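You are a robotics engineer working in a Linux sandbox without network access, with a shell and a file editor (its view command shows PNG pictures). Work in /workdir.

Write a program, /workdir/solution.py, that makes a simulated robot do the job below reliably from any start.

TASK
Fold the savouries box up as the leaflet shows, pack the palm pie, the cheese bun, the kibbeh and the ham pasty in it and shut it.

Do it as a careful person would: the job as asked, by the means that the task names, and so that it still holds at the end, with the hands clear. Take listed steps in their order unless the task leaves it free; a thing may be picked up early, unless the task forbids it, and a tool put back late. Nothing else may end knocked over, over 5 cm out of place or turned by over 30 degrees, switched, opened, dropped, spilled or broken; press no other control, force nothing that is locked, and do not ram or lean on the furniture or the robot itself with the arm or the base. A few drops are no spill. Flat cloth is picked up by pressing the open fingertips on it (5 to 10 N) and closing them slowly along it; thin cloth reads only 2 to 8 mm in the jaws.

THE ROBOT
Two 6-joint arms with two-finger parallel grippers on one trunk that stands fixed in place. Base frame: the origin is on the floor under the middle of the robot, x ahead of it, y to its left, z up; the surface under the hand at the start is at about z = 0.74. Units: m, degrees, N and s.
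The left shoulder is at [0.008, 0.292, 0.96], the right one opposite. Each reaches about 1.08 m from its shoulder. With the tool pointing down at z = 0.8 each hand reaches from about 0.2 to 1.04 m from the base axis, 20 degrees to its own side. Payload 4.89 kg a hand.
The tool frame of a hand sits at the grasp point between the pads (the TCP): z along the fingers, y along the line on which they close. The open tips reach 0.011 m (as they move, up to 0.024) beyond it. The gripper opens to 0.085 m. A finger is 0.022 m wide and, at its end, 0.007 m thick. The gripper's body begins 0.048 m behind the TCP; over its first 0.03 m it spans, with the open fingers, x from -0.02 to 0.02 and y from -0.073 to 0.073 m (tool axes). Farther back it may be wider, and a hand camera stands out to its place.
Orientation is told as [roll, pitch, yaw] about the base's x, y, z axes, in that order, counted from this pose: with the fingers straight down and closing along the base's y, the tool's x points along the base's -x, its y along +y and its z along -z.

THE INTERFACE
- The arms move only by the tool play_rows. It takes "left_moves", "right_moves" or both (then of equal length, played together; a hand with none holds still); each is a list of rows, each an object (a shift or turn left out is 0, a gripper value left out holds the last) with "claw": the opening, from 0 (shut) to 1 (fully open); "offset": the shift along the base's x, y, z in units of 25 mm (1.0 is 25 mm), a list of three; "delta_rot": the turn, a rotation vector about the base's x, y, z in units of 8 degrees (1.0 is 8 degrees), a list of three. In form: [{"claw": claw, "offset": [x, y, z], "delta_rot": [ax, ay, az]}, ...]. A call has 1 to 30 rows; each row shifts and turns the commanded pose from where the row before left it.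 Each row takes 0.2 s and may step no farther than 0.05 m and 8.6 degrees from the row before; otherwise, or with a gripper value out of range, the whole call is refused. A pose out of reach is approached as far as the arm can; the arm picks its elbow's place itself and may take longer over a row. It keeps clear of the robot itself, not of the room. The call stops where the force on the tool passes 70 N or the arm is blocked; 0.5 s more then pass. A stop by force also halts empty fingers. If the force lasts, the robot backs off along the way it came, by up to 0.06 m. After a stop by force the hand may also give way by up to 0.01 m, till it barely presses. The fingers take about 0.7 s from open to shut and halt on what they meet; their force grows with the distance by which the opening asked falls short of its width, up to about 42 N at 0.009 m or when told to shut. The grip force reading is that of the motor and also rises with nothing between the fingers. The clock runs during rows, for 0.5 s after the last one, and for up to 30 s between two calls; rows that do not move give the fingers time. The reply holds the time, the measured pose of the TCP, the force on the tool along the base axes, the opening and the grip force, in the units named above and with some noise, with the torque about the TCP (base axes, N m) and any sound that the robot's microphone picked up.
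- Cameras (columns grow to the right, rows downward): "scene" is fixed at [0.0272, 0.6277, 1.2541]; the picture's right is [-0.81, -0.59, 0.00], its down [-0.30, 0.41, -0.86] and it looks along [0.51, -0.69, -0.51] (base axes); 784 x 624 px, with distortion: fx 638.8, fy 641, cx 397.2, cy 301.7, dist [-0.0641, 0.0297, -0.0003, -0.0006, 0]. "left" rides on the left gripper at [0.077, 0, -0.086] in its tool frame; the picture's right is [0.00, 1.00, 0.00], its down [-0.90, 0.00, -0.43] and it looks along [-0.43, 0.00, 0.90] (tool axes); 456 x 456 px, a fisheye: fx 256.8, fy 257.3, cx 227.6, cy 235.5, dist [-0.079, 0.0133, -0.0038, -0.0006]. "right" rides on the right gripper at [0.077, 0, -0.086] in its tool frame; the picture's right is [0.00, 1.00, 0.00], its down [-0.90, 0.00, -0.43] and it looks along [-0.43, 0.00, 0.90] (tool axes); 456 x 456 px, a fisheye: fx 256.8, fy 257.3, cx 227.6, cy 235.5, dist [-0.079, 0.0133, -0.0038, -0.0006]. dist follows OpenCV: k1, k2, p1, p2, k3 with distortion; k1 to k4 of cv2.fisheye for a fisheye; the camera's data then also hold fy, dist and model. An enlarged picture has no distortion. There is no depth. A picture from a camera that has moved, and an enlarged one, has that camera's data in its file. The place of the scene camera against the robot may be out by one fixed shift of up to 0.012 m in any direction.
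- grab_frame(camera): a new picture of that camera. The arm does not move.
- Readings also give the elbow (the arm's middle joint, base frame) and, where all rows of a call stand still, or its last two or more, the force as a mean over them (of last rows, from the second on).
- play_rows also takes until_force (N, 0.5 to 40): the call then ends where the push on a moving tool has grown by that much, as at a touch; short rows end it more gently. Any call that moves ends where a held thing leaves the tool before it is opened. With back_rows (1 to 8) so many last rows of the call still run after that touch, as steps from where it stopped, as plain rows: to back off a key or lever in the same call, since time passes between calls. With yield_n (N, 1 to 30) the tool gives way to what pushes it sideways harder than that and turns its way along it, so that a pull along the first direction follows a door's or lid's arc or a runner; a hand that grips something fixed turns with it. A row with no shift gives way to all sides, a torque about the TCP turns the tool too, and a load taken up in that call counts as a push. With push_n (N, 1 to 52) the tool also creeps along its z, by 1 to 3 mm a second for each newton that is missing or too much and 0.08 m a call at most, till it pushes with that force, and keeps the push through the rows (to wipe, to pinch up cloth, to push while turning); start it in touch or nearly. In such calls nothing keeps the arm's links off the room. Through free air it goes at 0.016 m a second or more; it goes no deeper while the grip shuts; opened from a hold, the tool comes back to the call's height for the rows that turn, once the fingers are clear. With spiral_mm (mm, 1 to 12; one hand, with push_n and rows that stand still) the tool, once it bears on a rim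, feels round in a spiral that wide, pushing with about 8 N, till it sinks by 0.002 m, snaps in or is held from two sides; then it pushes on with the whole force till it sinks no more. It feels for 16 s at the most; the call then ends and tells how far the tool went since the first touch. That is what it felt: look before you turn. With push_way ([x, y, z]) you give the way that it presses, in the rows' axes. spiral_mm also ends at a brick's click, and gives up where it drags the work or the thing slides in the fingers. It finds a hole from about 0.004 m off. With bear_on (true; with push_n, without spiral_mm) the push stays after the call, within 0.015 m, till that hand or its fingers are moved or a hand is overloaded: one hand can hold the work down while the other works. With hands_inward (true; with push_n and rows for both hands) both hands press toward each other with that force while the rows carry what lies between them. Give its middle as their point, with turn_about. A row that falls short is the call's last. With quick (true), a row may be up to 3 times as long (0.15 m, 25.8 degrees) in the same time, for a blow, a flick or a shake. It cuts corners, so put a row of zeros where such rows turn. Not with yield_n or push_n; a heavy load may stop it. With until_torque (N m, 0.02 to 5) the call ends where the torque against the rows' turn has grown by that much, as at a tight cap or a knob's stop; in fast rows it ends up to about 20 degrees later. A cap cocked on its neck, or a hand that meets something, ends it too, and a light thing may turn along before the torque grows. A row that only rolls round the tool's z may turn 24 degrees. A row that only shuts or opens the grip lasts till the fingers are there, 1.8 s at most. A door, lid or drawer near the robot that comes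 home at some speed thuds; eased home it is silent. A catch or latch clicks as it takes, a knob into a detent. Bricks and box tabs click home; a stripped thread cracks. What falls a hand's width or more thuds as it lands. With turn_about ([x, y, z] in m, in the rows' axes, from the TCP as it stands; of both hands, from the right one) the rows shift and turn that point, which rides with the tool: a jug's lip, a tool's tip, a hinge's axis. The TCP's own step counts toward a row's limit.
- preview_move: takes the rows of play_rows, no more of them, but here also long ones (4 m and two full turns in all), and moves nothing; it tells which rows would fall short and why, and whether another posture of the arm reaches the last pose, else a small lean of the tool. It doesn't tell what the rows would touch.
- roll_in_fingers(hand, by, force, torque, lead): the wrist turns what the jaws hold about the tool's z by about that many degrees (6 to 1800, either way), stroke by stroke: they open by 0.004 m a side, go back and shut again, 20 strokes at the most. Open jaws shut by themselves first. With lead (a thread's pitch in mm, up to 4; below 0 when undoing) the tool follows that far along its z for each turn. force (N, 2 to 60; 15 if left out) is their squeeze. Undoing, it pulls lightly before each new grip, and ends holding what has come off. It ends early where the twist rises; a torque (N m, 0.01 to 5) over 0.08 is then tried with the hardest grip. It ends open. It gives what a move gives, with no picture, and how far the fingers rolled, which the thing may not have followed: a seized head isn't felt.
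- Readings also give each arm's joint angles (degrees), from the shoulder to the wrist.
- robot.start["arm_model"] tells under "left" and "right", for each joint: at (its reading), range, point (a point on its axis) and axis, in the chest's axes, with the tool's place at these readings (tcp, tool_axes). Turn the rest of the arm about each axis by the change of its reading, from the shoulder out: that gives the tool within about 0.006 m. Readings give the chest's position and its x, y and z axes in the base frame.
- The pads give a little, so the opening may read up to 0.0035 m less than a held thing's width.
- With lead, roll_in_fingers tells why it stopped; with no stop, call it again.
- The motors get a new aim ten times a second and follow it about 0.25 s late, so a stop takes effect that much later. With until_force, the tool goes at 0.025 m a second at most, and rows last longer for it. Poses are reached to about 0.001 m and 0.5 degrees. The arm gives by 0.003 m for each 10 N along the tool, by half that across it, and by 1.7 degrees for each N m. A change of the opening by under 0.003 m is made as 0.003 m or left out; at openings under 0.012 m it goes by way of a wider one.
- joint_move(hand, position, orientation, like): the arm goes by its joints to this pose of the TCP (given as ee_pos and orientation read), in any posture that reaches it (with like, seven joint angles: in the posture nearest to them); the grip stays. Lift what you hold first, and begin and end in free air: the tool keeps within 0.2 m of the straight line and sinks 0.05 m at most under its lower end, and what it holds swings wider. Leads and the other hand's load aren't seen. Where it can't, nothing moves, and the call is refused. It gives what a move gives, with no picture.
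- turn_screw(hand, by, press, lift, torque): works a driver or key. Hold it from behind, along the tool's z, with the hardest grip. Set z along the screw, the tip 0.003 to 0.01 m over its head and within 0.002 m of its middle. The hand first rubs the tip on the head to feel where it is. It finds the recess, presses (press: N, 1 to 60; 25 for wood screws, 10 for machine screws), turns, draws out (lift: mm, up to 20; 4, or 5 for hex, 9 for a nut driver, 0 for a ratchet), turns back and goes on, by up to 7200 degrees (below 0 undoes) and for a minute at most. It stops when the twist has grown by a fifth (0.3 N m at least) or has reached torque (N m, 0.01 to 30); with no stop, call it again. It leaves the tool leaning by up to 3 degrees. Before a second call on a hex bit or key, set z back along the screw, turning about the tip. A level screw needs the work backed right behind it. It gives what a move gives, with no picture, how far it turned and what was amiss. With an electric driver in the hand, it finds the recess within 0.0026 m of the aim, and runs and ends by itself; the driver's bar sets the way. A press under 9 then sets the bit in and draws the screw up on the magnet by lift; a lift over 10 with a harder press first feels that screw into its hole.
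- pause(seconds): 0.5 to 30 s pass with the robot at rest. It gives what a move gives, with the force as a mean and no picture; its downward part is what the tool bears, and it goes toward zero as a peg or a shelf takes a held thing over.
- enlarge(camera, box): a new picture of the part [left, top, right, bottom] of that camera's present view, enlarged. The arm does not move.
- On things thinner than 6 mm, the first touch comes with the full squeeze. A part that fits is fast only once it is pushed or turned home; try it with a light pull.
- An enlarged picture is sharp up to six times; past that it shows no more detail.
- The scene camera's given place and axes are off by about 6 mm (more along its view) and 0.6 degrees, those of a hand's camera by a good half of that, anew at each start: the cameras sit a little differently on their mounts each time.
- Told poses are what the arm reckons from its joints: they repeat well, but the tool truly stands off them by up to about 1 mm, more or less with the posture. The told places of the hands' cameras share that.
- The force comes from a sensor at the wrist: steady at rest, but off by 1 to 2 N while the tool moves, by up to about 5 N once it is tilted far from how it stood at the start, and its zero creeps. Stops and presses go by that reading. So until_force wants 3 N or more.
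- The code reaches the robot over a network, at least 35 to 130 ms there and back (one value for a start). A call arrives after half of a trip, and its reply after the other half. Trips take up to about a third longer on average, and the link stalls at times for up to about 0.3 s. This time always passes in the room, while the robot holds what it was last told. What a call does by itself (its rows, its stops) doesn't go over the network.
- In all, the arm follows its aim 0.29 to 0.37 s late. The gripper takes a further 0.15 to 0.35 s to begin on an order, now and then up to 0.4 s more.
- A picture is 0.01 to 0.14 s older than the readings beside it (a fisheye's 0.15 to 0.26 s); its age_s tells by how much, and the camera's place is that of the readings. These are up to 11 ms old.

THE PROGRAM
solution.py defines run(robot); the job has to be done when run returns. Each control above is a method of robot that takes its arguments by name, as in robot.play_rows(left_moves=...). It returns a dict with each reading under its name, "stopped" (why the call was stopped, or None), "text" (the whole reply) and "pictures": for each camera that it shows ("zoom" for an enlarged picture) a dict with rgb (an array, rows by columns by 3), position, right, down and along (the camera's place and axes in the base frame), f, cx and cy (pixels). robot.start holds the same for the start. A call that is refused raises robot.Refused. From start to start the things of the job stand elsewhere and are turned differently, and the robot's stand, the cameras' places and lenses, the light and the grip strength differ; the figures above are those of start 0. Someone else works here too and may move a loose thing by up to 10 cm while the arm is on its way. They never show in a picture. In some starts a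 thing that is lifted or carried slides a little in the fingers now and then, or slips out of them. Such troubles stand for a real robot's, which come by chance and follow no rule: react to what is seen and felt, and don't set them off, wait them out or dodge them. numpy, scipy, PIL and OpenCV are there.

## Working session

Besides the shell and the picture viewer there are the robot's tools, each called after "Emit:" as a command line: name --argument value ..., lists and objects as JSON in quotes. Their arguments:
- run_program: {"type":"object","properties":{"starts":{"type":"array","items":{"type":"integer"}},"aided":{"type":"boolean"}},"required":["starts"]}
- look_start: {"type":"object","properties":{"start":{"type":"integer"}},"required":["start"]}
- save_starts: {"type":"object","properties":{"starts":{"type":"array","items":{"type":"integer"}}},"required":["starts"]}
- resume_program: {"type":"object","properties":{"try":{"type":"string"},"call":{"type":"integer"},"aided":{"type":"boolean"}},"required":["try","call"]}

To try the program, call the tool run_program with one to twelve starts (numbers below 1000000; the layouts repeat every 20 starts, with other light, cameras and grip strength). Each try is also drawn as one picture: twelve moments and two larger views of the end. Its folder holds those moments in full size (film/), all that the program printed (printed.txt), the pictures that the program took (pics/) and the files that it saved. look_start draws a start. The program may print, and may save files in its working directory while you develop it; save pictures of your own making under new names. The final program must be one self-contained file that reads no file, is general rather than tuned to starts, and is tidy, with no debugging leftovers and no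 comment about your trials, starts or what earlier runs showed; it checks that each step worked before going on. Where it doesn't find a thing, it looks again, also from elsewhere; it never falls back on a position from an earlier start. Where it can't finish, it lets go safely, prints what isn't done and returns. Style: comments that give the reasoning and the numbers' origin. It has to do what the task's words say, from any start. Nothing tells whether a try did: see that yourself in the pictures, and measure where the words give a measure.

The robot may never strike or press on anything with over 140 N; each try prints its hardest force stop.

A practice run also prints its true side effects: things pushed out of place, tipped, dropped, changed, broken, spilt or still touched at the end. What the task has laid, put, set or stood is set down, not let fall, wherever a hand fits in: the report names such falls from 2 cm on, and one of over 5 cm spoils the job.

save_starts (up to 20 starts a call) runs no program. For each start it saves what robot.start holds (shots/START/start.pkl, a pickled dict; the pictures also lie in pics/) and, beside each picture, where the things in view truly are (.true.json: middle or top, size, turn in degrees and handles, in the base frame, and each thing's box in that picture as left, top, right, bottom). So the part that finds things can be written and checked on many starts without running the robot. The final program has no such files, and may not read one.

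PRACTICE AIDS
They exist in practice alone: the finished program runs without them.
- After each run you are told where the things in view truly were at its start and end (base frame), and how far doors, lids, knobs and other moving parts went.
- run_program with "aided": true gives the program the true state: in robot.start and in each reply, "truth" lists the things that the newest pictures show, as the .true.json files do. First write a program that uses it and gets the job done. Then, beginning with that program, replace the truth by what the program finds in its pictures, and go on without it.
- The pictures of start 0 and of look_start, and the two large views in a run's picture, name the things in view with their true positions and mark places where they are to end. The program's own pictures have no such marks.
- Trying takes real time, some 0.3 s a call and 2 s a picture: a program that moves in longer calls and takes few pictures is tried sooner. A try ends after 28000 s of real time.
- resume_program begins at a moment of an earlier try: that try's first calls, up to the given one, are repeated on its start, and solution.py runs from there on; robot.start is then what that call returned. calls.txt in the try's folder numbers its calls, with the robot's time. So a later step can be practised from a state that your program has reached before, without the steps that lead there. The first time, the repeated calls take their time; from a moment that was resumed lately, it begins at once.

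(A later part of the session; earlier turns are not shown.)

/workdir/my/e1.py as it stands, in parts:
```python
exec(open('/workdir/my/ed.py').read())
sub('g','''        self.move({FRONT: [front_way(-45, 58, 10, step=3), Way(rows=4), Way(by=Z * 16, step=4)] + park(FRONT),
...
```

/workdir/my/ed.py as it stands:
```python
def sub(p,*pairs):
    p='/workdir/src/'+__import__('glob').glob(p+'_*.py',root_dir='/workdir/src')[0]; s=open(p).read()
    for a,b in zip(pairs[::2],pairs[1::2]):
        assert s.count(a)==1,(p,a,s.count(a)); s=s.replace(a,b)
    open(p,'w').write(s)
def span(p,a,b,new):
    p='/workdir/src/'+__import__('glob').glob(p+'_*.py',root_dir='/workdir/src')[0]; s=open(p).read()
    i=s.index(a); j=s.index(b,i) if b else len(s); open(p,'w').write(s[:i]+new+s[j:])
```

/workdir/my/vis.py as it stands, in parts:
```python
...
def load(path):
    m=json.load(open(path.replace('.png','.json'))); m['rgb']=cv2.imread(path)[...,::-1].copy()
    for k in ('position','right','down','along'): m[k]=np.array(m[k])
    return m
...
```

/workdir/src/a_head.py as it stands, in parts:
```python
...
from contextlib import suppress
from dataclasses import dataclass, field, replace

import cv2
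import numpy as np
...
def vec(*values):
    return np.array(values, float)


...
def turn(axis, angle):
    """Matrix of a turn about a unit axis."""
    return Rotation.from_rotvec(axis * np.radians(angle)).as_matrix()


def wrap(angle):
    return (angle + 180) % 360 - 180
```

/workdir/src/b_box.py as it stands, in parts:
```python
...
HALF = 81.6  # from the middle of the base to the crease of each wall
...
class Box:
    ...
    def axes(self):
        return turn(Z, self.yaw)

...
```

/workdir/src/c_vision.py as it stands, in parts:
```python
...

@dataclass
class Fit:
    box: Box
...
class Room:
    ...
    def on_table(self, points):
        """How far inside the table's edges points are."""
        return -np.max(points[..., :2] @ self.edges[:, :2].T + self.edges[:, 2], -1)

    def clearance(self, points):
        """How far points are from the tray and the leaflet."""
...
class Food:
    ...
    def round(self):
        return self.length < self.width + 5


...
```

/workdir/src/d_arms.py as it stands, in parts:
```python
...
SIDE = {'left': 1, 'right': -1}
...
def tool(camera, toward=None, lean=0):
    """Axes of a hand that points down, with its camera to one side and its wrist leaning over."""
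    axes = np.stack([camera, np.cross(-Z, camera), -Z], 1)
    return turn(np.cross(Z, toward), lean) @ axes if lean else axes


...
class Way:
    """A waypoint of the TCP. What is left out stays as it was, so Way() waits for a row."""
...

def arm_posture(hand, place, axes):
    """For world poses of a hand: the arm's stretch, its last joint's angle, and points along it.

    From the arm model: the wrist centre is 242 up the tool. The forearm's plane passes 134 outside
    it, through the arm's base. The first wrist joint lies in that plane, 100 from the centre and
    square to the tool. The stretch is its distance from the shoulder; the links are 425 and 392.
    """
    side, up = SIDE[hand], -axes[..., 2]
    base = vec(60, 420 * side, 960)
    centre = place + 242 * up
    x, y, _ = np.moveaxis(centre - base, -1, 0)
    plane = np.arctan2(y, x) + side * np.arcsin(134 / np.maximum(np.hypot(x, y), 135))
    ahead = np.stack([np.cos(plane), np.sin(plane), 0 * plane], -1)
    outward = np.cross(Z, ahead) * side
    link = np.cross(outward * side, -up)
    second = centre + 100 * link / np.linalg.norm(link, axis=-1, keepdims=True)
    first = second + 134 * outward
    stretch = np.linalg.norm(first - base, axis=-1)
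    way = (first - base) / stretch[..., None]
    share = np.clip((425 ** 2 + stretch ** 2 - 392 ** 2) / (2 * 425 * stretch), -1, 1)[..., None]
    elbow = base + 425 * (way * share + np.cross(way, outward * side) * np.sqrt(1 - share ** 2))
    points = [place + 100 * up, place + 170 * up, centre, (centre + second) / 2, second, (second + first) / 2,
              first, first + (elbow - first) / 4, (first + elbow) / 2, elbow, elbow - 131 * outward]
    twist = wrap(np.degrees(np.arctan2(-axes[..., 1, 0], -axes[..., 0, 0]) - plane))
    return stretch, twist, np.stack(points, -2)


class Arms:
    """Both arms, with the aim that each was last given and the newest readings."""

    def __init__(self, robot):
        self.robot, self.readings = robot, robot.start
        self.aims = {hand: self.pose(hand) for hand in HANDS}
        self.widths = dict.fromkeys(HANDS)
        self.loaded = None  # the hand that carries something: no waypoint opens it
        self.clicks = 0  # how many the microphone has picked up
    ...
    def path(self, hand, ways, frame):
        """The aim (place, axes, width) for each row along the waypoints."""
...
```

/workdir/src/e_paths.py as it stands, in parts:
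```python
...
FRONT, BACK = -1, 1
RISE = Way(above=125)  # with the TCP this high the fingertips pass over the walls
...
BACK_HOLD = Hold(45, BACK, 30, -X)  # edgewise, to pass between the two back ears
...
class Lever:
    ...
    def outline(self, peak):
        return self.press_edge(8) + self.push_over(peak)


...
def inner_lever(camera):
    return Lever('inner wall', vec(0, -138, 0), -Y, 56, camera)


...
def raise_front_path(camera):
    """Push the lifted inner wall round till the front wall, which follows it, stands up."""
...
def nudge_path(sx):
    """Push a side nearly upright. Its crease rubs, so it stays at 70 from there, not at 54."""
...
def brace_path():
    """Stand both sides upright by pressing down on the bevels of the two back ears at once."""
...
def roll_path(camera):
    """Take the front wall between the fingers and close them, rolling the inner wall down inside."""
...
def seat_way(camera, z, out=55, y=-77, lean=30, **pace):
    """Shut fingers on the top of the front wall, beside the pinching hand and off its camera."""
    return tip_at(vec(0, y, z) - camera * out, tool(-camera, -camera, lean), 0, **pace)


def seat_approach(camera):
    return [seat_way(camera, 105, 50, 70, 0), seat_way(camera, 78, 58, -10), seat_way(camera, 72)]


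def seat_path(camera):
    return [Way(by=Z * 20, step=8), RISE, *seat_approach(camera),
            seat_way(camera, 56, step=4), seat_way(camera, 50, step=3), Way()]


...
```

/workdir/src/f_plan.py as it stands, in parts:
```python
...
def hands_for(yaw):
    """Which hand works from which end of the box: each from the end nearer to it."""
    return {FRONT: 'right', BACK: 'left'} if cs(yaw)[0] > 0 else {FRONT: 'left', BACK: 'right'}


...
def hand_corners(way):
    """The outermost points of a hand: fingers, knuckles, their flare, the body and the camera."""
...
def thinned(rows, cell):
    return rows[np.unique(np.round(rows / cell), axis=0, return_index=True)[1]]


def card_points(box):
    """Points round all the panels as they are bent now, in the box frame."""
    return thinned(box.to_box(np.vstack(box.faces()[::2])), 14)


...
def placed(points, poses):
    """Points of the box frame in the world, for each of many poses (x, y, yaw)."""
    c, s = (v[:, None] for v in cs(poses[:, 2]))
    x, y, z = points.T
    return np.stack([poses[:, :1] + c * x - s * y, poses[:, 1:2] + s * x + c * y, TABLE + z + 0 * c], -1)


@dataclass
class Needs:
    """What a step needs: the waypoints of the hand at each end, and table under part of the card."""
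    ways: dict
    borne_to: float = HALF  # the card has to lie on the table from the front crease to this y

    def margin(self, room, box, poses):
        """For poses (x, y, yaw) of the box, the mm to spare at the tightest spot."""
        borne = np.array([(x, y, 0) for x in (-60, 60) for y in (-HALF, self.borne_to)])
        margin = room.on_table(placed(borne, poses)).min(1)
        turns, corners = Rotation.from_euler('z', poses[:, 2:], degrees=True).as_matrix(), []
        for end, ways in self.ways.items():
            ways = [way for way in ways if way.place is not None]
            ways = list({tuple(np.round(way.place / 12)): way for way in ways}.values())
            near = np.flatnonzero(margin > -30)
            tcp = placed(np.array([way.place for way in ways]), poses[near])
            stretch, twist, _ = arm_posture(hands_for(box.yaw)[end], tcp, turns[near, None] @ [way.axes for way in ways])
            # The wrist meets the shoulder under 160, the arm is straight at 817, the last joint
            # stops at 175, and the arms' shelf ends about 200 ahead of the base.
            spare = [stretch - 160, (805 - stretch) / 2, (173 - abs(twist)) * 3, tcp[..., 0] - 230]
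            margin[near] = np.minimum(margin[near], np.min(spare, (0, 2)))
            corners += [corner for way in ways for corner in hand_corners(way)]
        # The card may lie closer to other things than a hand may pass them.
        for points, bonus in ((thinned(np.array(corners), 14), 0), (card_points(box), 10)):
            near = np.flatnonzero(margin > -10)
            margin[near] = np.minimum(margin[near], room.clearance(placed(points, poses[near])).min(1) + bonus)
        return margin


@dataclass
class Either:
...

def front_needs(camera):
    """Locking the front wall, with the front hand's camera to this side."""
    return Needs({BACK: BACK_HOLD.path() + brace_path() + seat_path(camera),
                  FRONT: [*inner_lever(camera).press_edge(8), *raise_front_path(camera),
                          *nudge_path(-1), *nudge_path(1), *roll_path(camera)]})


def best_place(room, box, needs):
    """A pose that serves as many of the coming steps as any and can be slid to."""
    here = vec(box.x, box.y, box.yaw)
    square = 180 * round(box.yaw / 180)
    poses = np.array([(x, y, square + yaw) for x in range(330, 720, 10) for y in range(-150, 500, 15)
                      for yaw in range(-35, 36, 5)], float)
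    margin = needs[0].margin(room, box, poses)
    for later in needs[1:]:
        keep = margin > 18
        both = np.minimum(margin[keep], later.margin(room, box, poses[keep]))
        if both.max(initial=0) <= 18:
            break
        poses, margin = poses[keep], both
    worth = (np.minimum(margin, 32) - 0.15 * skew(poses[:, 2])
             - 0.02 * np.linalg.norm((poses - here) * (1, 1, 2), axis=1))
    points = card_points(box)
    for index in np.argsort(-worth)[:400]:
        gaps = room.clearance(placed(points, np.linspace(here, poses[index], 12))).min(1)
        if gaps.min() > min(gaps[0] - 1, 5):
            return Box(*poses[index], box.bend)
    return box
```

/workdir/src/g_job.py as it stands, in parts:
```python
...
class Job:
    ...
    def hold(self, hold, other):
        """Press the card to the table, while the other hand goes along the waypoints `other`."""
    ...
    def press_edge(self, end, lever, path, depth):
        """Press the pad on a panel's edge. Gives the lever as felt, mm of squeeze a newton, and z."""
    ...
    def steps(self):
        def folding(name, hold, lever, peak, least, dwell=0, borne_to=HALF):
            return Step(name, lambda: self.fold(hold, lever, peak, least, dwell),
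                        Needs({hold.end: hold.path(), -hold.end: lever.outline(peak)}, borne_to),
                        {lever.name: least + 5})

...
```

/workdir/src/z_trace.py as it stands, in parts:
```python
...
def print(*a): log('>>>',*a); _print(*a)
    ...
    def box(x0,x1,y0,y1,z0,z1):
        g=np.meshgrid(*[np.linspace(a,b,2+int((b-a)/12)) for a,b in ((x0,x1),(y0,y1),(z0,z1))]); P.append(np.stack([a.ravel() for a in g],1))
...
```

```bash
cd /workdir && cat > my/t13.py <<'E'
import pickle,numpy as np,re,collections
out=pickle.load(open('runs/055_start2/prev.pkl','rb'))
R=[]
for n,p,D,t,W in out:
    m=re.search(r'short: row ([\d, ]+) \(row (\d+): (.*?); short by ([\d.]+) m and ([\d.]+)',t)
    k='ok' if not m else 'ARM' if 'other arm' in t else 'joint' if 'joint' in t else 'body'
    i,j=np.unravel_index(D.argmin(),D.shape)
    R.append((D.min(),k,n,np.round(p),(int(i),int(j)),m and (m.group(1),m.group(4),m.group(5))))
for r in sorted(R,key=lambda r:r[0]):
    if r[1]!='ok' or r[0]<100: print(f'{r[0]:.0f}',*r[1:])
E
python3 my/t13.py
```

```text
66 ok roll [449. 353. 129.] (4, 2) None
66 ok seat2 [448.  18. 138.] (4, 5) None
67 ARM seat2 [437.  78.  49.] (4, 5) ('4', '0.09', '0.0')
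67 ARM seat2 [396. 187.  58.] (4, 5) ('4', '0.098', '0.0')
68 ok seat2 [429.  25.  45.] (4, 5) None
68 ARM seat [501. 180. -53.] (6, 3) ('4', '0.088', '0.0')
71 ARM roll [444. 318. -50.] (2, 4) ('4', '0.011', '0.0')
72 ARM roll [569. 348. 132.] (4, 2) ('4', '0.012', '0.0')
72 ARM roll [408. 390. -34.] (2, 4) ('4', '0.009', '0.0')
73 ARM seat2 [608. 102.  51.] (5, 2) ('4', '0.088', '0.0')
74 ARM seat [605. 250.  54.] (5, 1) ('4', '0.09', '0.0')
75 ARM roll [537. 200. -55.] (2, 4) ('4', '0.009', '0.0')
75 ARM seat [584.  90.  44.] (5, 1) ('4', '0.087', '0.0')
77 ARM roll [617. 267. -48.] (2, 4) ('4', '0.008', '0.0')
77 ARM seat2 [561. 257. 165.] (5, 2) ('4', '0.075', '0.0')
78 ARM roll [477. 233. -57.] (2, 4) ('4', '0.005', '0.0')
80 ARM seat [579. 268.  58.] (5, 2) ('4', '0.088', '0.0')
80 ARM seat2 [473. 198. 160.] (5, 2) ('4', '0.064', '0.0')
80 ARM seat2 [509. -98.  32.] (5, 2) ('4', '0.087', '0.0')
80 ARM seat2 [581. 228. -48.] (6, 4) ('4', '0.088', '0.0')
82 ARM seat [578. 329. -39.] (6, 4) ('4', '0.093', '0.0')
82 ok roll [401. 226. 131.] (3, 2) None
83 ARM seat2 [558. -26. 141.] (5, 2) ('4', '0.068', '0.0')
83 ARM seat2 [443. 173. -47.] (6, 3) ('4', '0.068', '0.0')
84 ARM seat2 [565. 131. 156.] (5, 2) ('4', '0.064', '0.0')
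84 ARM seat [536.  51.  49.] (4, 1) ('4', '0.054', '0.0')
84 ARM seat [393. 391. 187.] (4, 1) ('4', '0.099', '0.0')
84 ARM seat [414. 258. 206.] (4, 1) ('4', '0.111', '2.0')
84 ARM seat2 [456. 156. 157.] (5, 2) ('4', '0.064', '0.0')
84 ARM seat [536. 360. 179.] (4, 1) ('4', '0.025', '0.0')
84 ok seat [600. 158.  47.] (5, 2) None
86 ARM seat [427. 277. 175.] (4, 1) ('4', '0.023', '0.0')
86 ARM seat2 [578. 291. -41.] (6, 4) ('4', '0.09', '0.0')
87 ok roll [545. 288. -55.] (2, 4) None
87 ARM seat2 [501.  16.  37.] (4, 1) ('4', '0.078', '0.0')
88 ok seat2 [595. 303. 177.] (5, 2) None
88 ARM seat2 [526. -33.   7.] (4, 1) ('4', '0.023', '0.0')
88 ARM seat2 [492. 376.  36.] (4, 1) ('4', '0.036', '0.0')
88 joint seat2 [503. 162. 187.] (4, 1) ('4', '0.111', '3.0')
88 ARM seat2 [397. 133.  27.] (4, 1) ('4', '0.026', '0.0')
89 ARM seat2 [558. 108.  16.] (4, 1) ('4', '0.025', '0.0')
89 joint seat2 [521. 282. 203.] (4, 1) ('3, 4', '0.005', '4.0')
89 ARM seat2 [520. 130. -51.] (6, 3) ('4', '0.088', '0.0')
89 ARM seat2 [426. 225.  30.] (4, 1) ('4', '0.014', '0.0')
90 ok seat2 [503. 292. -39.] (6, 4) None
90 ARM seat2 [612. 131. -51.] (6, 4) ('4', '0.096', '0.0')
91 ARM seat2 [597. 232.  20.] (4, 1) ('4', '0.015', '0.0')
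91 ARM seat2 [486. 333.  30.] (4, 1) ('4', '0.022', '0.0')
91 ARM seat2 [403. 237. -39.] (6, 3) ('4', '0.064', '0.0')
92 ARM seat [383.   7.  16.] (4, 1) ('4', '0.025', '0.0')
92 joint seat [495. 259. 201.] (4, 1) ('4', '0.11', '3.0')
92 ok seat [598. 293. -39.] (6, 4) None
92 ok roll [464. 140. 124.] (4, 2) None
93 ok roll [396. 292. 148.] (3, 2) None
94 ARM seat [586. -89.   0.] (4, 2) ('4', '0.014', '0.0')
95 ok sideF [419. 282. -60.] (2, 4) None
96 ok seat2 [383. 155.  21.] (4, 1) None
96 ARM seat2 [474. 140. -47.] (6, 3) ('4', '0.084', '0.0')
96 ARM sideF [459. 323. -49.] (2, 4) ('4', '0.011', '0.0')
96 joint seat [424. -90.   2.] (4, 2) ('3, 4', '0.005', '3.0')
97 ok seat [548. 264.  12.] (4, 1) None
97 ok seat [581. -71. -14.] (4, 1) None
97 ARM sideF [475. 293. -51.] (2, 4) ('4', '0.012', '0.0')
98 ok seat2 [546. 347.  21.] (4, 1) None
98 ok seat [579. 174.  17.] (4, 2) None
99 ok seat2 [591. -95. -12.] (4, 1) None
100 ok seat [457. 389. 129.] (4, 1) None
100 ARM seat2 [492.  86. -50.] (6, 3) ('4', '0.068', '0.0')
100 ok wing [559. 201. -53.] (2, 4) None
101 ARM seat [545. 238. -42.] (6, 4) ('4', '0.085', '0.0')
104 ARM seat [543. 322. -49.] (2, 4) ('4', '0.012', '0.0')
106 joint roll [413. 189. 189.] (2, 2) ('3', '0.003', '2.0')
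106 ARM seat [505. 185. -39.] (2, 5) ('4', '0.064', '0.0')
109 body seat [411. 291.  21.] (4, 1) ('3', '0.017', '3.0')
111 ARM seat [527. 343. -47.] (6, 4) ('4', '0.073', '0.0')
114 joint sideF [416. 381. -56.] (2, 4) ('3', '0.01', '4.0')
116 ARM seat [530. 266. -29.] (2, 5) ('4', '0.057', '0.0')
120 body seat2 [383. 240.   8.] (4, 1) ('3, 4', '0.041', '5.0')
125 ARM sideB [391. 307. 155.] (4, 2) ('4', '0.019', '0.0')
127 body seat [410. 208.  -3.] (4, 1) ('3, 4', '0.029', '3.0')
128 joint seat [389. 193. 196.] (4, 1) ('3, 4', '0.004', '3.0')
132 joint roll [426. 205. 193.] (2, 2) ('3, 4', '0.006', '5.0')
140 body seat2 [469. 252.  -8.] (4, 1) ('3, 4', '0.023', '3.0')
140 joint wing [453. 283. -56.] (2, 4) ('3', '0.004', '2.0')
```

```bash
cd /workdir && cat my/env.py my/t5.py my/ed.py sm; ls runs | tail -30; grep -h "^survey" runs/05[13]_*/log.txt
```

```text
import sys,pickle,time,glob,json,os
exec(''.join(open(f).read() for f in sorted(glob.glob('/workdir/src/[a-y]_*.py')) if 'tmp' not in f))
sys.path.insert(0,'/workdir/my'); from lay import things
np.set_printoptions(precision=1,suppress=True,linewidth=200)
def loadpic(f):
    m=json.load(open(f.replace('.png','.json'))); m['rgb']=cv2.imread(f)[...,::-1].copy(); return m
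def loadviews(d,mounts=None,sel=slice(None)):
    mounts=mounts if mounts is not None else {c:np.zeros(6) for c in MOUNT_ERROR}
    return [View(f.split('_')[-1][:-4],loadpic(f),mounts[f.split('_')[-1][:-4]]) for f in sorted(glob.glob(d+'/pics/*.png'))[sel]]
def overlay(v,box,k=1.5,reach=3):
    im=cv2.resize(np.uint8(v.rgb[...,::-1]),None,fx=k,fy=k,interpolation=cv2.INTER_CUBIC)
    for r in box.faces()[1::2]: cv2.polylines(im,[np.int32((v.project(r)+.5)*k*8-4)],True,(255,120,0),1,cv2.LINE_AA,3)
    for p in find_edges(v,box,reach)[2]: cv2.circle(im,tuple(np.int32((p+.5)*k*8-4).tolist()),8,(0,0,255),-1,cv2.LINE_AA,3)
    return im
def sheet(ims,c,f='/workdir/my/sheet.png'):
    H=min(i.shape[0] for i in ims); ims=[cv2.resize(i,(H,H),interpolation=cv2.INTER_AREA) if i.shape[:2]!=ims[0].shape[:2] and ims[0].shape[0]==ims[0].shape[1] else i for i in ims]
    while len(ims)%c: ims.append(ims[0]*0)
    cv2.imwrite(f,np.vstack([np.hstack(ims[i:i+c]) for i in range(0,len(ims),c)]))

def seen(run,start):
    d=glob.glob(f'/workdir/runs/{run}_start{start}')[0]; S=pickle.load(open(d+'/seen.pkl','rb'))
    calls=[l.split() for l in open(d+'/calls.txt')]; out={}
    pics=sorted(glob.glob(d+'/pics/*.png'),key=lambda f:int(f.split('/')[-1].split('_')[0]))
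    for s in S:
        n=sum(c[3]=='grab_frame' and int(c[0])>s['call'] for c in calls)
        s['files']=pics[len(pics)-n-3:len(pics)-n]; out[s['call']]=s
    return out
def unpack(s):
    views=[View(f.split('_')[-1][:-4],loadpic(f),s['mounts'][f.split('_')[-1][:-4]]) for f in s['files']]
    room=Room(); room.edges=s['room'][0]; room.tray=Box(*s['room'][1]); room.leaflet=Box(*s['room'][2])
    for k in('before','after','true'):
        if s[k] and 'inner wall' in s[k][3]: s[k][3]['wall top']=(s[k][3].pop('inner wall')+s[k][3].get('wall top',0))/2
    if s['args'] and 'inner wall' in s['args'][0]: e=s['args'][0]; e['wall top']=(e.pop('inner wall')+e['wall top'])/2
    return views,room,Box(*s['before']),Box(*s['after']),s['true'] and Box(*s['true'])
def crop(v,box,k=1.0,H=456):
    if v.camera!='scene': return overlay(v,box,1)
    c=v.project(box.to_world(vec(0,60,20))); im=overlay(v,box,1.9); x,y=np.clip(np.int32(c*1.9-H/2),0,[im.shape[1]-H,im.shape[0]-H]); return im[y:y+H,x:x+H]
exec(open('/workdir/my/env.py').read())
RO=pickle.load(open('my/rooms.pkl','rb'))
AFTER=[None,{('side',-1):68,('side',1):68},{('ear',-1,1):90,('ear',1,1):90},{('ear',-1,-1):90,('ear',1,-1):90},{n:90 for n in LOCKED},{('wing',-1):100},{('wing',1):100},{'flap':48},{'back wall':41,'lid':26},{},{},{},{},{}]
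for k in range(20):
    b,e,t,l=RO[k]; j=Job.__new__(Job); r=j.room=Room(); r.edges=e; r.tray=Box(*t); r.leaflet=Box(*l); j.box=Box(*b); t0=time.time()
    S=j.steps(); lev=[c.cell_contents for c in S[0].do.__closure__ if isinstance(c.cell_contents,Lever)][0]; out=f'{k} {np.int32(b)} {lev.name[1]},{int(lev.camera[1])}:'
    def slide(goal): global out; out+=f' [{goal.x:.0f},{goal.y:.0f},{goal.yaw:.0f}]'; j.box=goal
    j.slide_to=slide
    for i,s in enumerate(S):
        try: j.make_room([q.needs for q in S[i:]])
        except Trouble: out+=' !!'
        if i<9 or i==13: out+=f' {j.margin(s.needs):.0f}'
        j.box=j.box.bent(AFTER[i] if i else {lev.name:68})
    print(out,f'{time.time()-t0:.0f}s')
def sub(p,*pairs):
    p='/workdir/src/'+__import__('glob').glob(p+'_*.py',root_dir='/workdir/src')[0]; s=open(p).read()
    for a,b in zip(pairs[::2],pairs[1::2]):
        assert s.count(a)==1,(p,a,s.count(a)); s=s.replace(a,b)
    open(p,'w').write(s)
def span(p,a,b,new):
    p='/workdir/src/'+__import__('glob').glob(p+'_*.py',root_dir='/workdir/src')[0]; s=open(p).read()
    i=s.index(a); j=s.index(b,i) if b else len(s); open(p,'w').write(s[:i]+new+s[j:])
#!/bin/sh
# sm RUN : one summary per start
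for d in /workdir/runs/$1_start*; do echo "${d##*_start}: $(grep -E '^(== DONE|>>>|GIVE|Traceback|  plan)' $d/log.txt | sed -E 's/== DONE ([0-9]+) .* at call ([0-9]+),.*/\1@\2/; s/^>>> (.{0,110}).*/<\1>/; s/  plan .*-> (\([^)]*\)).*/\1/' | tr '\n' ' ')"; done
046_start18
046_start7
047_start18
048_start18
049_start13
049_start16
050_start18
051_start20
051_start21
051_start22
051_start23
051_start24
051_start25
051_start26
051_start27
051_start28
051_start29
051_start31
051_start39
052_start24
053_start23
053_start25
053_start26
053_start27
053_start31
053_start32
053_start33
053_start39
054_start2
055_start2
survey (470.2 -36.5 25.1) {-1: 'right', 1: 'left'} err(-1.0 -0.1 0.0)
survey (422.0 182.6 -3.4) {-1: 'right', 1: 'left'} err(-0.2 -0.5 0.2)
survey (436.0 220.4 -6.8) {-1: 'right', 1: 'left'} err(-0.1 -0.3 0.1)
survey (519.2 60.9 18.8) {-1: 'right', 1: 'left'} err(-0.4 -0.7 0.1)
survey (436.2 198.8 41.4) {-1: 'right', 1: 'left'} err(0.8 -0.5 0.4)
survey (426.7 141.3 12.2) {-1: 'right', 1: 'left'} err(-0.7 -1.4 0.1)
survey (481.9 281.5 -48.3) {-1: 'right', 1: 'left'} err(0.4 1.3 -0.3)
survey (428.4 96.6 -12.3) {-1: 'right', 1: 'left'} err(0.4 -0.5 0.0)
survey (530.4 42.9 -24.8) {-1: 'right', 1: 'left'} err(-1.5 1.0 0.2)
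survey (420.3 319.6 -174.6) {-1: 'left', 1: 'right'} err(-0.8 -0.8 -0.1)
survey (380.2 236.3 19.1) {-1: 'right', 1: 'left'} err(-0.4 0.8 -0.1)
survey (519.1 60.8 18.8) {-1: 'right', 1: 'left'} err(-0.5 -0.8 0.1)
survey (464.7 300.9 7.2) {-1: 'right', 1: 'left'} err(0.8 0.7 -0.0)
survey (426.7 141.4 12.2) {-1: 'right', 1: 'left'} err(-0.7 -1.3 0.1)
survey (481.9 281.4 -48.2) {-1: 'right', 1: 'left'} err(0.4 1.2 -0.3)
survey (420.2 319.4 -174.6) {-1: 'left', 1: 'right'} err(-0.6 -0.7 -0.0)
survey (571.3 191.7 -9.2) {-1: 'right', 1: 'left'} err(-0.7 -0.2 -0.2)
survey (380.1 236.4 19.1) {-1: 'right', 1: 'left'} err(-0.5 0.8 -0.1)
```

```bash
cd /workdir && cp -r src src_053 && cat > my/e2.py <<'E'
exec(open('/workdir/my/ed.py').read())
span('d','def arm_posture','class Arms','''def arm_posture(hand, place, axes):
    """For world poses of a hand: the arm's stretch, its last joint's angle, and its wrist's points.

    From the arm model: the wrist centre is 242 up the tool. The forearm's plane passes 134 outside
    it, through the shoulder. The second wrist joint is 100 from the centre, square to the tool,
    and the first is beside it in that plane. The stretch is from the shoulder to that one.
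    """
    side, up = SIDE[hand], -axes[..., 2]
    shoulder, centre = vec(60, 420 * side, 960), place + 242 * up
    x, y, _ = np.moveaxis(centre - shoulder, -1, 0)
    plane = np.arctan2(y, x) + side * np.arcsin(134 / np.maximum(np.hypot(x, y), 135))
    across = np.stack([-np.sin(plane), np.cos(plane), 0 * plane], -1)
    link = np.cross(up, across)
    second = centre + 100 * link / np.linalg.norm(link, axis=-1, keepdims=True)
    first = second + 134 * side * across
    twist = wrap(np.degrees(np.arctan2(-axes[..., 1, 0], -axes[..., 0, 0]) - plane))
    points = [place + 170 * up, centre, (centre + second) / 2, second, (second + first) / 2, first]
    return np.linalg.norm(first - shoulder, axis=-1), twist, np.stack(points, -2)


''')
span('f','@dataclass\nclass Needs','@dataclass\nclass Either','''class Needs:
    """What a step needs: room for its phases, and table under the base and the card up to a y.

    A phase is the waypoints of the hand at each end. One hand at a time goes along them.
    """

    def __init__(self, *phases, borne_to=HALF):
        self.phases = [{end: list({tuple(np.round(way.place / 12)): way
                                   for way in ways if way.place is not None}.values())
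                        for end, ways in phase.items()} for phase in phases]
        self.borne = np.array([(x, y, 0) for x in (-60, 60) for y in (-HALF, borne_to)])
        self.corners = thinned(np.vstack([hand_corners(way) for phase in self.phases
                                          for ways in phase.values() for way in ways]), 14)

    def margin(self, room, box, poses):
        """For poses (x, y, yaw) of the box, the mm to spare at the tightest spot."""
        margin = room.on_table(placed(self.borne, poses)).min(1)
        # The card may lie closer to other things than a hand may pass them.
        for points, bonus in ((card_points(box), 10), (self.corners, 0)):
            near = margin > -15
            gaps = room.clearance(placed(points, poses[near])).min(1)
            margin[near] = np.minimum(margin[near], gaps + bonus)
        for phase in self.phases:
            near = margin > -15
            margin[near] = np.minimum(margin[near], reach(phase, hands_for(box.yaw), poses[near]))
        return margin


''')
sub('f','''class Needs:
''','''def reach(phase, hands, poses):
    """For poses of the box, the mm that the arms have to spare along the waypoints of a phase."""
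    turns, spare, wrists = np.array([turn(Z, yaw) for yaw in poses[:, 2]]).reshape(-1, 1, 3, 3), [], []
    for end, ways in phase.items():
        tcp = placed(np.array([way.place for way in ways]), poses)
        stretch, twist, wrist = arm_posture(hands[end], tcp, turns @ [way.axes for way in ways])
        # The wrist meets the shoulder under 160, the arm is straight at 817, the last joint stops
        # at 175, and the arms' shelf ends about 200 ahead of the base.
        spare += [stretch - 160, (805 - stretch) / 2, (173 - abs(twist)) * 3, tcp[..., 0] - 230]
        wrists.append(wrist)
    # The robot refuses to bring the axes of the two wrists closer than about 95.
    for moving, still in permutations(wrists, 2):
        gaps = np.linalg.norm(moving[:, :, :, None] - still[:, -1:, None], axis=-1)
        spare.append(gaps.min((2, 3)) - 98)
    return np.hstack(spare).min(1)


class Needs:
''')
span('f','def front_needs','def best_place','''def front_needs(camera):
    """Locking the front wall, with the front hand's camera to this side."""
    return Needs({BACK: BACK_HOLD.path(),
                  FRONT: [*inner_lever(camera).press_edge(8), *raise_front_path(camera),
                          *nudge_path(-1), *nudge_path(1)]},
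                 {BACK: brace_path(), FRONT: roll_path(camera)},
                 {BACK: seat_path(camera), FRONT: roll_path(camera)[-2:]})


''')
sub('a','from dataclasses import dataclass, field, replace\n','from dataclasses import dataclass, field, replace\nfrom itertools import permutations\n')
sub('g','-hold.end: lever.outline(peak)}, borne_to)','-hold.end: lever.outline(peak)}, borne_to=borne_to)')
sub('e','''    return [seat_way(camera, 105, 50, 70, 0), seat_way(camera, 78, 58, -10), seat_way(camera, 72)]
''','''    return [seat_way(camera, 105, 40, 130, 0), seat_way(camera, 78, 58, -10), seat_way(camera, 72)]
''','''    return [Way(by=Z * 20, step=8), RISE, *seat_approach(camera),
''','''    # The hand may have to turn the long way round, so it first draws back from the other one.
    return [Way(by=Z * 20, step=8), RISE, Way(by=Y * 52), *seat_approach(camera),
''')
E
python3 my/e2.py && cat > my/t14.py <<'E'
exec(open('/workdir/my/env.py').read())
for p in [(470,-36,25),(422,182,-3),(436,220,-7),(519,61,19),(427,141,12),(428,97,-12),(530,43,-25),(420,320,-175),(380,236,19),(465,301,7),(410,285,-35),(470,255,-200)]:
    print(p,[[round(float(reach(ph,hands_for(p[2]),np.array([p],float))[0])) for ph in front_needs(c).phases] for c in (X,-X)])
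E
python3 my/t14.py; grep -n "plan" runs/05[13]_*/log.txt | cut -c1-150; time python3 my/t5.py
```

```text
(470, -36, 25) [[-13, -15, -23], [97, 38, 52]]
(422, 182, -3) [[56, 38, 17], [56, 38, -2]]
(436, 220, -7) [[59, 38, -15], [59, 38, -13]]
(519, 61, 19) [[-21, -11, -21], [61, 38, 35]]
(427, 141, 12) [[24, -8, -3], [59, 38, 19]]
(428, 97, -12) [[60, 38, 30], [60, 38, -12]]
(530, 43, -25) [[83, 38, 37], [83, 38, -17]]
(420, 320, -175) [[-36, 38, -47], [-36, 10, -19]]
(380, 236, 19) [[-33, 5, -1], [-33, 38, -12]]
(465, 301, 7) [[3, 38, -13], [3, 38, -8]]
(410, 285, -35) [[47, 0, -125], [47, 0, -5]]
(470, 255, -200) [[33, 27, -7], [33, 27, -33]]
runs/051_start20/log.txt:50:  plan (471 -36 25) -> (460 60 -10) [32, 40, 90, 109, 119, 51] 1.3s
runs/051_start21/log.txt:16:  plan (422 183 -3) -> (520 405 -5) [33, 36, -26, -40, -52, -52, -52, 9, 19] 1.0s
runs/051_start21/log.txt:39:  plan (517 404 -6) -> (480 225 -5) [22, 22, 25, 25, 25, 25, 25] 1.1s
runs/051_start22/log.txt:16:  plan (435 221 -6) -> (480 165 0) [22, 20, 19, -9, -3, 22, 22, 22, 22] 0.8s
runs/051_start22/log.txt:51:  plan (478 165 -1) -> (490 225 -5) [30, 34, 34, 34, 39, 39] 0.9s
runs/051_start23/log.txt:38:  plan (520 61 18) -> (520 120 -5) [33, 67, 69, 69, 89, 77] 1.2s
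runs/051_start24/log.txt:16:  plan (437 200 41) -> (420 90 -20) [20, 20, 19, 20, 20, 18, 20, 20, 20] 1.2s
runs/051_start26/log.txt:21:  plan (428 141 12) -> (500 210 -5) [34, 37, 40, 37, 37, 37, 92, 42] 1.4s
runs/051_start27/log.txt:16:  plan (483 280 -49) -> (500 225 -5) [78, 31, 48, 33, 31, 31, 31, 78, 42] 1.3s
runs/051_start27/log.txt:24:  plan (483 280 -49) -> (500 225 -5) [78, 31, 48, 33, 31, 31, 31, 78, 42] 1.3s
runs/051_start31/log.txt:16:  plan (422 320 -174) -> (400 285 -180) [32, 35, -97, -35, 36, 36, 34, 32, 36] 0.8s
runs/051_start31/log.txt:39:  plan (404 286 -181) -> (410 165 -215) [32, 32, -52, -52, -64, -13, 35] 1.2s
runs/051_start31/log.txt:46:  plan (410 168 -215) -> (410 165 -215) [32, 32, -52, -52, -64, -13, 35] 1.2s
runs/051_start31/log.txt:58:  plan (410 168 -215) -> (430 195 -210) [32, -16, -16, -26, 32, 40] 0.5s
runs/051_start31/log.txt:65:  plan (429 201 -210) -> (430 195 -210) [32, -16, -16, -26, 32, 40] 1.0s
runs/051_start31/log.txt:82:  plan (437 195 -213) -> (440 195 -210) [33, -6, -6, -16, 33, 33] 0.9s
runs/051_start31/log.txt:88:  plan (436 197 -209) -> (440 195 -210) [33, -6, -6, -16, 33, 33] 1.0s
runs/051_start31/log.txt:118:  plan (443 195 -211) -> (440 195 -210) [33, -6, -6, -16, 33, 33] 0.9s
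runs/051_start31/log.txt:140:  plan (446 195 -210) -> (380 270 -180) [39, 39, 37, 35, 39] 1.2s
runs/051_start39/log.txt:16:  plan (380 236 19) -> (480 135 15) [36, 33, 36, -21, -50, 36, 36, 36, 36] 1.0s
runs/051_start39/log.txt:51:  plan (479 133 14) -> (479 133 14) [-20, -46, 34, 35, 35, 35] 1.1s
runs/051_start39/log.txt:56:  plan (479 131 14) -> (479 131 14) [-21, -46, 34, 34, 34, 34] 1.1s
runs/051_start39/log.txt:61:  plan (478 131 14) -> (478 131 14) [-21, -46, 34, 34, 34, 34] 1.1s
runs/053_start25/log.txt:29:  plan (464 301 8) -> (470 255 -35) [18, 18, 18, 18, 18, -11, 18, 18, 18] 0.8s
runs/053_start25/log.txt:37:  plan (467 258 -36) -> (470 255 -35) [18, 18, 18, 18, 18, -11, 18, 18, 18] 0.8s
runs/053_start25/log.txt:49:  plan (469 256 -37) -> (440 270 -35) [31, 25, 24, 23, 17, 23, 42, 42] 1.1s
runs/053_start25/log.txt:56:  plan (470 255 -37) -> (440 270 -35) [25, 24, 23, 17, 23, 42, 42] 1.1s
runs/053_start25/log.txt:69:  plan (470 255 -37) -> (410 285 -35) [25, 24, 24, 24, 48, 25] 1.8s
runs/053_start26/log.txt:21:  plan (428 142 12) -> (500 210 -5) [34, 37, 39, 37, 37, 37, 92, 42] 1.3s
runs/053_start27/log.txt:16:  plan (483 280 -49) -> (500 225 -5) [78, 31, 48, 33, 31, 31, 31, 78, 42] 1.1s
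runs/053_start31/log.txt:16:  plan (421 320 -174) -> (400 285 -180) [32, 35, -97, -43, 36, 36, 34, 32, 36] 0.7s
runs/053_start31/log.txt:40:  plan (405 286 -181) -> (410 150 -215) [35, 32, -52, -52, -64, -13, 19] 1.2s
runs/053_start31/log.txt:48:  plan (409 153 -214) -> (410 150 -215) [35, 32, -52, -52, -64, -13, 19] 1.2s
runs/053_start31/log.txt:60:  plan (409 154 -214) -> (470 255 -200) [30, 32, 32, 32, 32, 32] 1.5s
runs/053_start33/log.txt:26:  plan (572 192 -9) -> (520 195 -5) [32, 37, 37, 37, 37, 37, 37] 0.7s
runs/053_start39/log.txt:16:  plan (380 236 19) -> (480 135 20) [33, 33, 33, 33, -59, 33, 20, 18, 22] 0.6s
runs/053_start39/log.txt:72:  plan (479 134 18) -> (550 60 25) [47, 36, 47, 47, 33] 0.7s
0 [469 -33  24] -1,1: 19 19 19 10 19 12 12 [470,-30,0] 72 85 42 3s
1 [426 181  -3] 1,1: 7 7 [470,345,-15] 21 25 [480,210,-5] 23 23 22 43 60 42 3s
2 [428 223  -6] 1,1: 54 [530,390,0] 38 32 [480,210,-5] 23 23 23 22 43 82 42 2s
3 [516  64  18] -1,1: 47 47 47 46 10 13 13 7 61 42 0s
4 [435 197  41] -1,1: 62 [440,105,-15] 21 21 21 21 21 [440,105,0] 42 89 85 42 3s
5 [463 300   6] 1,1: 51 [500,270,-5] 28 26 32 12 12 12 12 70 42 1s
6 [425 138  11] -1,1: 11 11 [490,195,-5] 27 39 24 32 26 46 85 42 2s
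7 [480 281 -47] -1,1: 30 [510,210,-5] 56 44 50 24 35 24 35 85 42 2s
8 [427  94 -12] -1,1: 62 62 23 38 31 8 35 80 85 67 0s
9 [528  41 -24] -1,1: 25 25 25 25 25 52 21 77 77 42 0s
10 [462 169  17] -1,1: 56 56 [450,90,-15] 49 56 32 44 33 79 85 51 2s
11 [ 418  319 -174] 1,1: 43 7 26 [400,120,-215] 33 32 [380,270,-180] 37 37 37 35 52 6s
12 [528 195 -27] -1,1: 27 [510,225,-5] 25 25 25 25 28 21 28 77 42 1s
13 [571 190  -9] -1,1: 26 20 47 [540,180,-10] 29 27 37 25 37 52 42 1s
14 [504 126  35] -1,1: 52 [470,150,-10] 50 31 51 28 34 28 69 85 42 2s
15 [473 208  19] -1,1: 30 30 [490,210,-5] 23 23 23 34 23 40 69 42 1s
16 [541  90  -9] -1,1: 62 62 89 82 16 55 40 72 85 73 0s
17 [414 271 -20] 1,1: 28 [540,225,-5] 40 40 34 18 20 20 20 76 42 1s
18 [593 204  61] -1,1: 15 [520,165,-10] 35 35 35 27 35 27 35 35 35 2s
19 [380 236  19] 1,1: 62 [480,150,20] 30 27 30 29 [550,60,25] 33 33 33 33 33 2s
real	0m35.602s
user	0m26.610s
sys	0m9.171s
```

```bash
cd /workdir && for s in 23 26 27 33 39; do grep -h "roll_front" runs/053_start$s/log.txt | cut -c1-170; done; echo; grep -n -B7 -A9 "not where it was seen" runs/053_start33/log.txt | cut -c1-200;  grep -n -B5 -A3 "not where it was seen" runs/051_start21/log.txt | cut -c1-200; grep -n -B6 -A8 "slipped off" runs/053_start25/log.txt runs/051_start20/log.txt -h| cut -c1-200
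```

```text
#95 172s let_go:1217<roll_front L(1 46 104)w0g20.8  
#96 176s roll_front:1357<lock_front L(0 79 111)w85 R(1 -151 130)w38  
#101 192s roll_front:1359<lock_front L(1 79 39)F(1 1 4)w52 LS=92 RS=92 
#120 214s let_go:1217<roll_front L(-1 47 105)w0g18.7  
#121 219s roll_front:1357<lock_front L(-1 79 112)w85 R(-1 -151 132)w38  
#126 225s roll_front:1359<lock_front L(-1 79 41)F(-1 1 8)w52g0.8 LS=92 RS=92 
#129 242s roll_front:1362<lock_front L(1 79 40)F(0 0 9)w53g1.4 R(0 -79 27)w9g17.5 FW=90 IW=114 LBE=87 RFE=90 WT=66 
#120 204s let_go:1217<roll_front L(0 43 104)w0g31.1  
#121 208s roll_front:1357<lock_front L(-0 78 111)w84 R(0 -149 130)w38  
#126 228s roll_front:1359<lock_front L(1 77 43)F(0 0 15)w49g2.3 LS=92 RS=92 
#129 244s roll_front:1362<lock_front L(1 79 40)F(0 0 11)w50g2.1 R(0 -78 27)w9g24.1 FW=90 IW=117 RBE=86 RFE=90 WT=63 
#115 206s let_go:1217<roll_front L(3 43 104)w0g21.9  
#116 210s roll_front:1357<lock_front L(1 77 111)w84 R(1 -150 128)w38  
#121 225s roll_front:1359<lock_front L(2 77 42)F(-1 -0 12)w52g1.7 LS=92 RS=92 
#124 242s roll_front:1362<lock_front L(2 77 42)F(-1 0 10)w52g2.1 R(1 -76 31)F(-0 -3 14)w13g21.1 FW=91 IW=131 LFE=90 WT=36 
#107 191s let_go:1217<roll_front L(-1 40 104)w0g16.6  
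#108 195s roll_front:1357<lock_front L(-1 76 112)w85 R(-2 -152 131)w38  
#113 210s roll_front:1359<lock_front L(1 76 42)F(-0 0 12)w53g2.4 LS=92 RS=92 
#116 226s roll_front:1362<lock_front L(1 79 40)F(-0 -0 10)w54g1.8 R(0 -78 26)w9g7.8 FW=90 IW=116 LBE=86 RBE=86 WT=64 
#120 210s let_go:1217<roll_front L(2 45 103)F(-2 -3 -3)w0g29.8  
#121 214s roll_front:1357<lock_front L(1 77 111)w85 R(-1 -150 130)w38  
#126 234s roll_front:1359<lock_front L(2 77 42)F(-0 1 12)w52g2.8 LS=92 RS=92 
#129 249s roll_front:1362<lock_front L(1 78 40)F(-0 0 10)w53g2.4 R(-0 -78 27)w9g21.7 FW=90 IW=115 LFE=90 WT=65 

64-#125 246s hold:1200<fold L(-108 239 131)w47 R(0 165 127)w0g16.1  
65-  see#129  [e646 d0.2 b0.000] err(-0.2 -0.1 -0.1)  0.2s 
66-#130 250s hold:1202<fold R(0 166 7)F(-4 -5 17)w0g11.1  
67-#131 251s hold:1206<fold R(0 166 7)F(-3 -4 30)w0g10.9  
68-#132 251s hold:1206<fold R(0 166 7)F(-2 -1 35)w0g11.2  
69-  see#136  [e520 d0.2 b0.000] err(-0.3 -0.0 -0.0)  0.3s 
70-#137 256s press_edge:1280<lift L(-102 240 1)F(-31 4 2)w54g15.8 R(-0 165 7)F(4 1 35)w0g10.8  
71:>>> crease a wing: the edge of ('wing', -1) is not where it was seen
72-#138 260s back_off:1227<_back L(-102 239 172)w66 R(-1 165 167)w12  
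73-#139 262s park:1222 L(1 260 179)w84 R(-0 -140 180)w85  
74-  see#143  [e734 d0.2 b0.000] err(-0.2 -0.1 0.0)  0.4s 
75-#144 266s hold:1200<fold L(-108 241 132)w46 R(-1 165 128)w0g16.7  
76-  see#148  [e653 d0.2 b0.000] err(-0.6 -0.2 -0.1)  0.3s 
77-#149 269s hold:1202<fold R(-0 165 6)F(-4 -4 17)w0g11.5  
78-#150 270s hold:1206<fold R(-0 165 6)F(-3 -3 30)w0g11.7  
79-#151 271s hold:1206<fold R(-0 165 6)F(-2 -3 37)w0g11.0  
80-  see#155  [e522 d0.2 b0.000] err(-0.5 -0.1 -0.1)  0.3s 
104-#205 369s hold:1163<fold R(-0 166 6)F(-3 -6 14)w0g15.2  
105-#206 370s hold:1167<fold R(-0 165 6)F(-2 -3 30)w0g14.7  
106-#207 371s hold:1167<fold R(-0 165 6)F(-2 -3 36)w0g15.3  
107-  see#211  [e544 d0.2 b0.000] err(-0.6 -0.4 -0.1)  0.3s 
108-#212 375s press_edge:1240<lift L(-94 240 5)F(-2 -0 4)w48g1.0 R(-0 165 6)F(2 -3 36)w0g15.0  
109:>>> crease a wing: the edge of ('wing', -1) is not where it was seen
110-#213 379s back_off:1188<_back L(-96 241 173)w60 R(-1 165 167)w12  
111-#214 382s park:1183 L(0 261 178)w85 R(0 -140 179)w84  
112-  see#218  [e652 d0.2 b0.000] err(-0.5 -0.7 0.1)  0.3s 
8-#22 32s hold:1202<fold R(-0 -45 6)F(-5 -4 21)w0g25.7  
9-#23 33s hold:1206<fold R(-0 -45 6)F(-4 -0 34)w0g26.5  
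10-#24 34s hold:1206<fold R(-0 -45 6)F(-3 -2 40)w0g26.1  
11-  see#28  [e560 d0.3 b0.000] err(0.8 0.3 -0.1)  0.2s 
12-#29 38s press_edge:1280<lift L(108 33 5)F(12 1 -0)w49g6.0 R(-1 -45 6)F(-5 -1 40)w0g25.9 RS=2 
13-#30 43s lift:1290<fold L(96 33 31)w47 R(-1 -45 6)F(-5 -1 40)w0g26.1 RS=6 
14:>>> fold up a side: ('side', 1) slipped off the pad
15-#31 47s back_off:1227<_back L(97 31 171)w59 R(-2 -46 167)w12  
16-#32 49s park:1222 L(-1 259 180)w85 R(-0 -140 178)w84  
17-  see#36  [e663 d0.3 b0.000] err(0.5 0.7 0.0)  0.2s 
18-#37 53s hold:1200<fold L(120 34 133)w47 R(0 -46 128)w0g26.0  
19-  see#41  [e766 d0.2 b0.000] err(0.7 0.2 0.1)  0.2s 
20-#42 56s hold:1202<fold R(0 -44 7)F(-3 -1 20)w0g25.7  
21-#43 57s hold:1206<fold R(0 -44 6)F(-5 -3 34)w0g26.0  
22-#44 58s hold:1206<fold R(0 -44 6)F(-3 -2 39)w0g25.8  
--
12-#28 33s lift:1250<fold L(-99 36 29)F(-12 4 2)w50g7.0 R(0 -44 5)F(3 -0 38)w0g12.1 |box(2.0 0.7 -0.4) LS=30 
13-#30 41s fold:1264 L(-77 34 105)w46 R(-0 -44 5)F(-1 -0 40)w0g11.7 |box(2.0 0.7 -0.5) LS=70 
14-  see#34  [e482 d0.2 b0.000] err(-0.7 -0.6 -0.2)  0.3s 
15-== DONE 0 fold up a side at call 34, 42s
16-#35 47s press_edge:1240<lift L(109 34 4)F(14 4 1)w50g7.4 R(-1 -45 5)F(-6 -0 42)w0g12.1  
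17-#36 50s lift:1250<fold L(95 34 32)w47 R(-1 -45 5)F(-5 -0 41)w0g12.2 RS=8 
18:>>> fold up a side: ('side', 1) slipped off the pad
19-#37 54s back_off:1188<_back L(95 33 171)w59 R(-2 -44 167)w12  
20-#38 56s park:1183 L(-0 260 179)w85 R(1 -140 179)w84  
21-  see#42  [e632 d0.2 b0.000] err(-1.3 -0.2 -0.0)  0.3s 
22-#43 61s hold:1161<fold L(120 35 132)w47 R(0 -45 128)w0g11.4  
23-  see#47  [e650 d0.2 b0.000] err(-1.0 -0.9 -0.2)  0.2s 
24-#48 66s hold:1163<fold R(-0 -45 5)F(-6 3 21)w0g12.1  
25-#49 67s hold:1167<fold R(-0 -45 5)F(-6 3 38)w0g12.0  
26-#50 68s hold:1167<fold R(-0 -45 5)F(-5 1 43)w0g12.6  
```

```bash
cd /workdir && for f in runs/05[13]_*/log.txt; do grep -h -A1 "press_edge" $f | grep -v "^--" | python3 -c "
import sys,re
L=sys.stdin.read().split('\n'); o=[]
for a,b in zip(L[::2],L[1::2]):
    m=[x for x in re.findall(r'([LR])\((\S+) (\S+) (\S+)\)(?:F\((\S+) (\S+) (\S+)\))?w(\d+)',a) if int(x[7])>30]
    n=[x for x in re.findall(r'([LR])\((\S+) (\S+) (\S+)\)(?:F\((\S+) (\S+) (\S+)\))?w(\d+)',b) if int(x[7])>30]
    m=m[0]; ok=bool(n and n[0][4] and max(abs(int(n[0][4])),abs(int(n[0][5])))>=5)
    o.append(f'{m[0]}z{m[3]}/{m[4]},{m[5]},{m[6]}'+('' if ok else '!!'))
print('$f'[5:16],' '.join(o))
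"; done
```

```text
051_start20 Lz3/-12,1,0 Lz4/14,4,1!! Lz4/12,1,1 Rz2/2,-12,2 Lz2/-12,2,6 Lz4/13,1,0 Lz3/-2,18,0 Lz6/-2,17,4!!
051_start21 Lz4/14,0,-0 Lz3/-12,2,2 Rz2/-1,-12,6 Lz5/-2,-0,4!! Lz3/-12,2,3 Lz4/12,-1,0 Lz3/-2,14,1 Lz6/-0,11,4!!
051_start22 Lz5/15,1,0 Lz3/-13,1,3 Rz3/-3,-16,5 Lz3/-15,3,3 Lz3/13,1,1 Lz3/0,17,1 Lz6/-0,10,2!!
051_start23 Lz3/-14,1,2 Lz4/13,1,-1 Rz3/-1,-10,7
051_start24 Lz2/-15,-1,5 Lz3/14,1,1 Rz2/0,-15,8
051_start25 
051_start26 Lz3/-12,-1,3 Lz4/14,0,0 Rz2/1,-14,5 Lz2/-13,-1,6 Lz2/15,1,1 Lz3/-1,16,1 Lz6/-0,13,4!!
051_start27 Lz3/-16,3,3 Lz5/12,-2,-0 Rz2/-0,-13,5 Lz3/-16,3,1 Lz4/9,-0,-1 Lz4/-2,12,-0 Lz7/-2,13,2!!
051_start28 Lz3/-15,-0,5 Lz4/14,-0,-0 Rz2/1,-18,5 Lz2/-15,2,7 Lz3/10,-2,0 Lz3/-2,20,1 Lz6/-3,18,2!!
051_start29 Lz3/-12,0,4 Lz3/14,1,-0 Rz2/1,-16,8 Lz3/-9,-1,3 Lz3/15,1,0 Lz3/2,13,-0 Lz7/-1,11,3!!
051_start31 Rz3/15,2,3 Rz3/-14,-1,1 Lz2/1,-12,2 Rz5/-14,-1,-0 Rz3/13,-0,1 Rz3/0,15,1 Rz7/0,9,4!!
051_start39 Lz4/16,2,-1 Lz3/-12,-1,4
053_start23 Lz3/-12,1,2 Lz4/14,0,-0 Rz3/-1,-10,6 Lz1/-11,-1,0 Lz2/11,1,1 Lz2/1,19,4
053_start25 Lz5/12,1,-0!! Lz5/11,-1,1 Lz3/-18,3,1 Rz2/-0,-19,12
053_start26 Lz2/-12,-3,3 Lz4/15,2,0 Rz2/-1,-16,6 Lz2/-13,2,7 Lz3/16,2,0 Lz2/-2,19,2
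053_start27 Lz3/-15,1,2 Lz3/10,-0,0 Rz2/0,-16,9 Lz2/-17,3,2 Lz4/11,-1,-0 Lz3/-3,17,-0
053_start31 Rz3/16,2,2 Rz4/-13,0,-0 Lz2/1,-12,2
053_start32 
053_start33 Lz2/-14,1,3 Lz4/13,-0,0 Rz3/1,-15,7 Lz1/-31,4,2!! Lz3/-14,3,4 Lz3/12,-1,1 Lz3/-1,13,-0
053_start39 Lz4/16,2,-1 Lz3/-15,2,3 Rz2/0,-18,2 Lz3/-16,-1,6 Lz3/11,0,0 Lz2/-1,16,4
```

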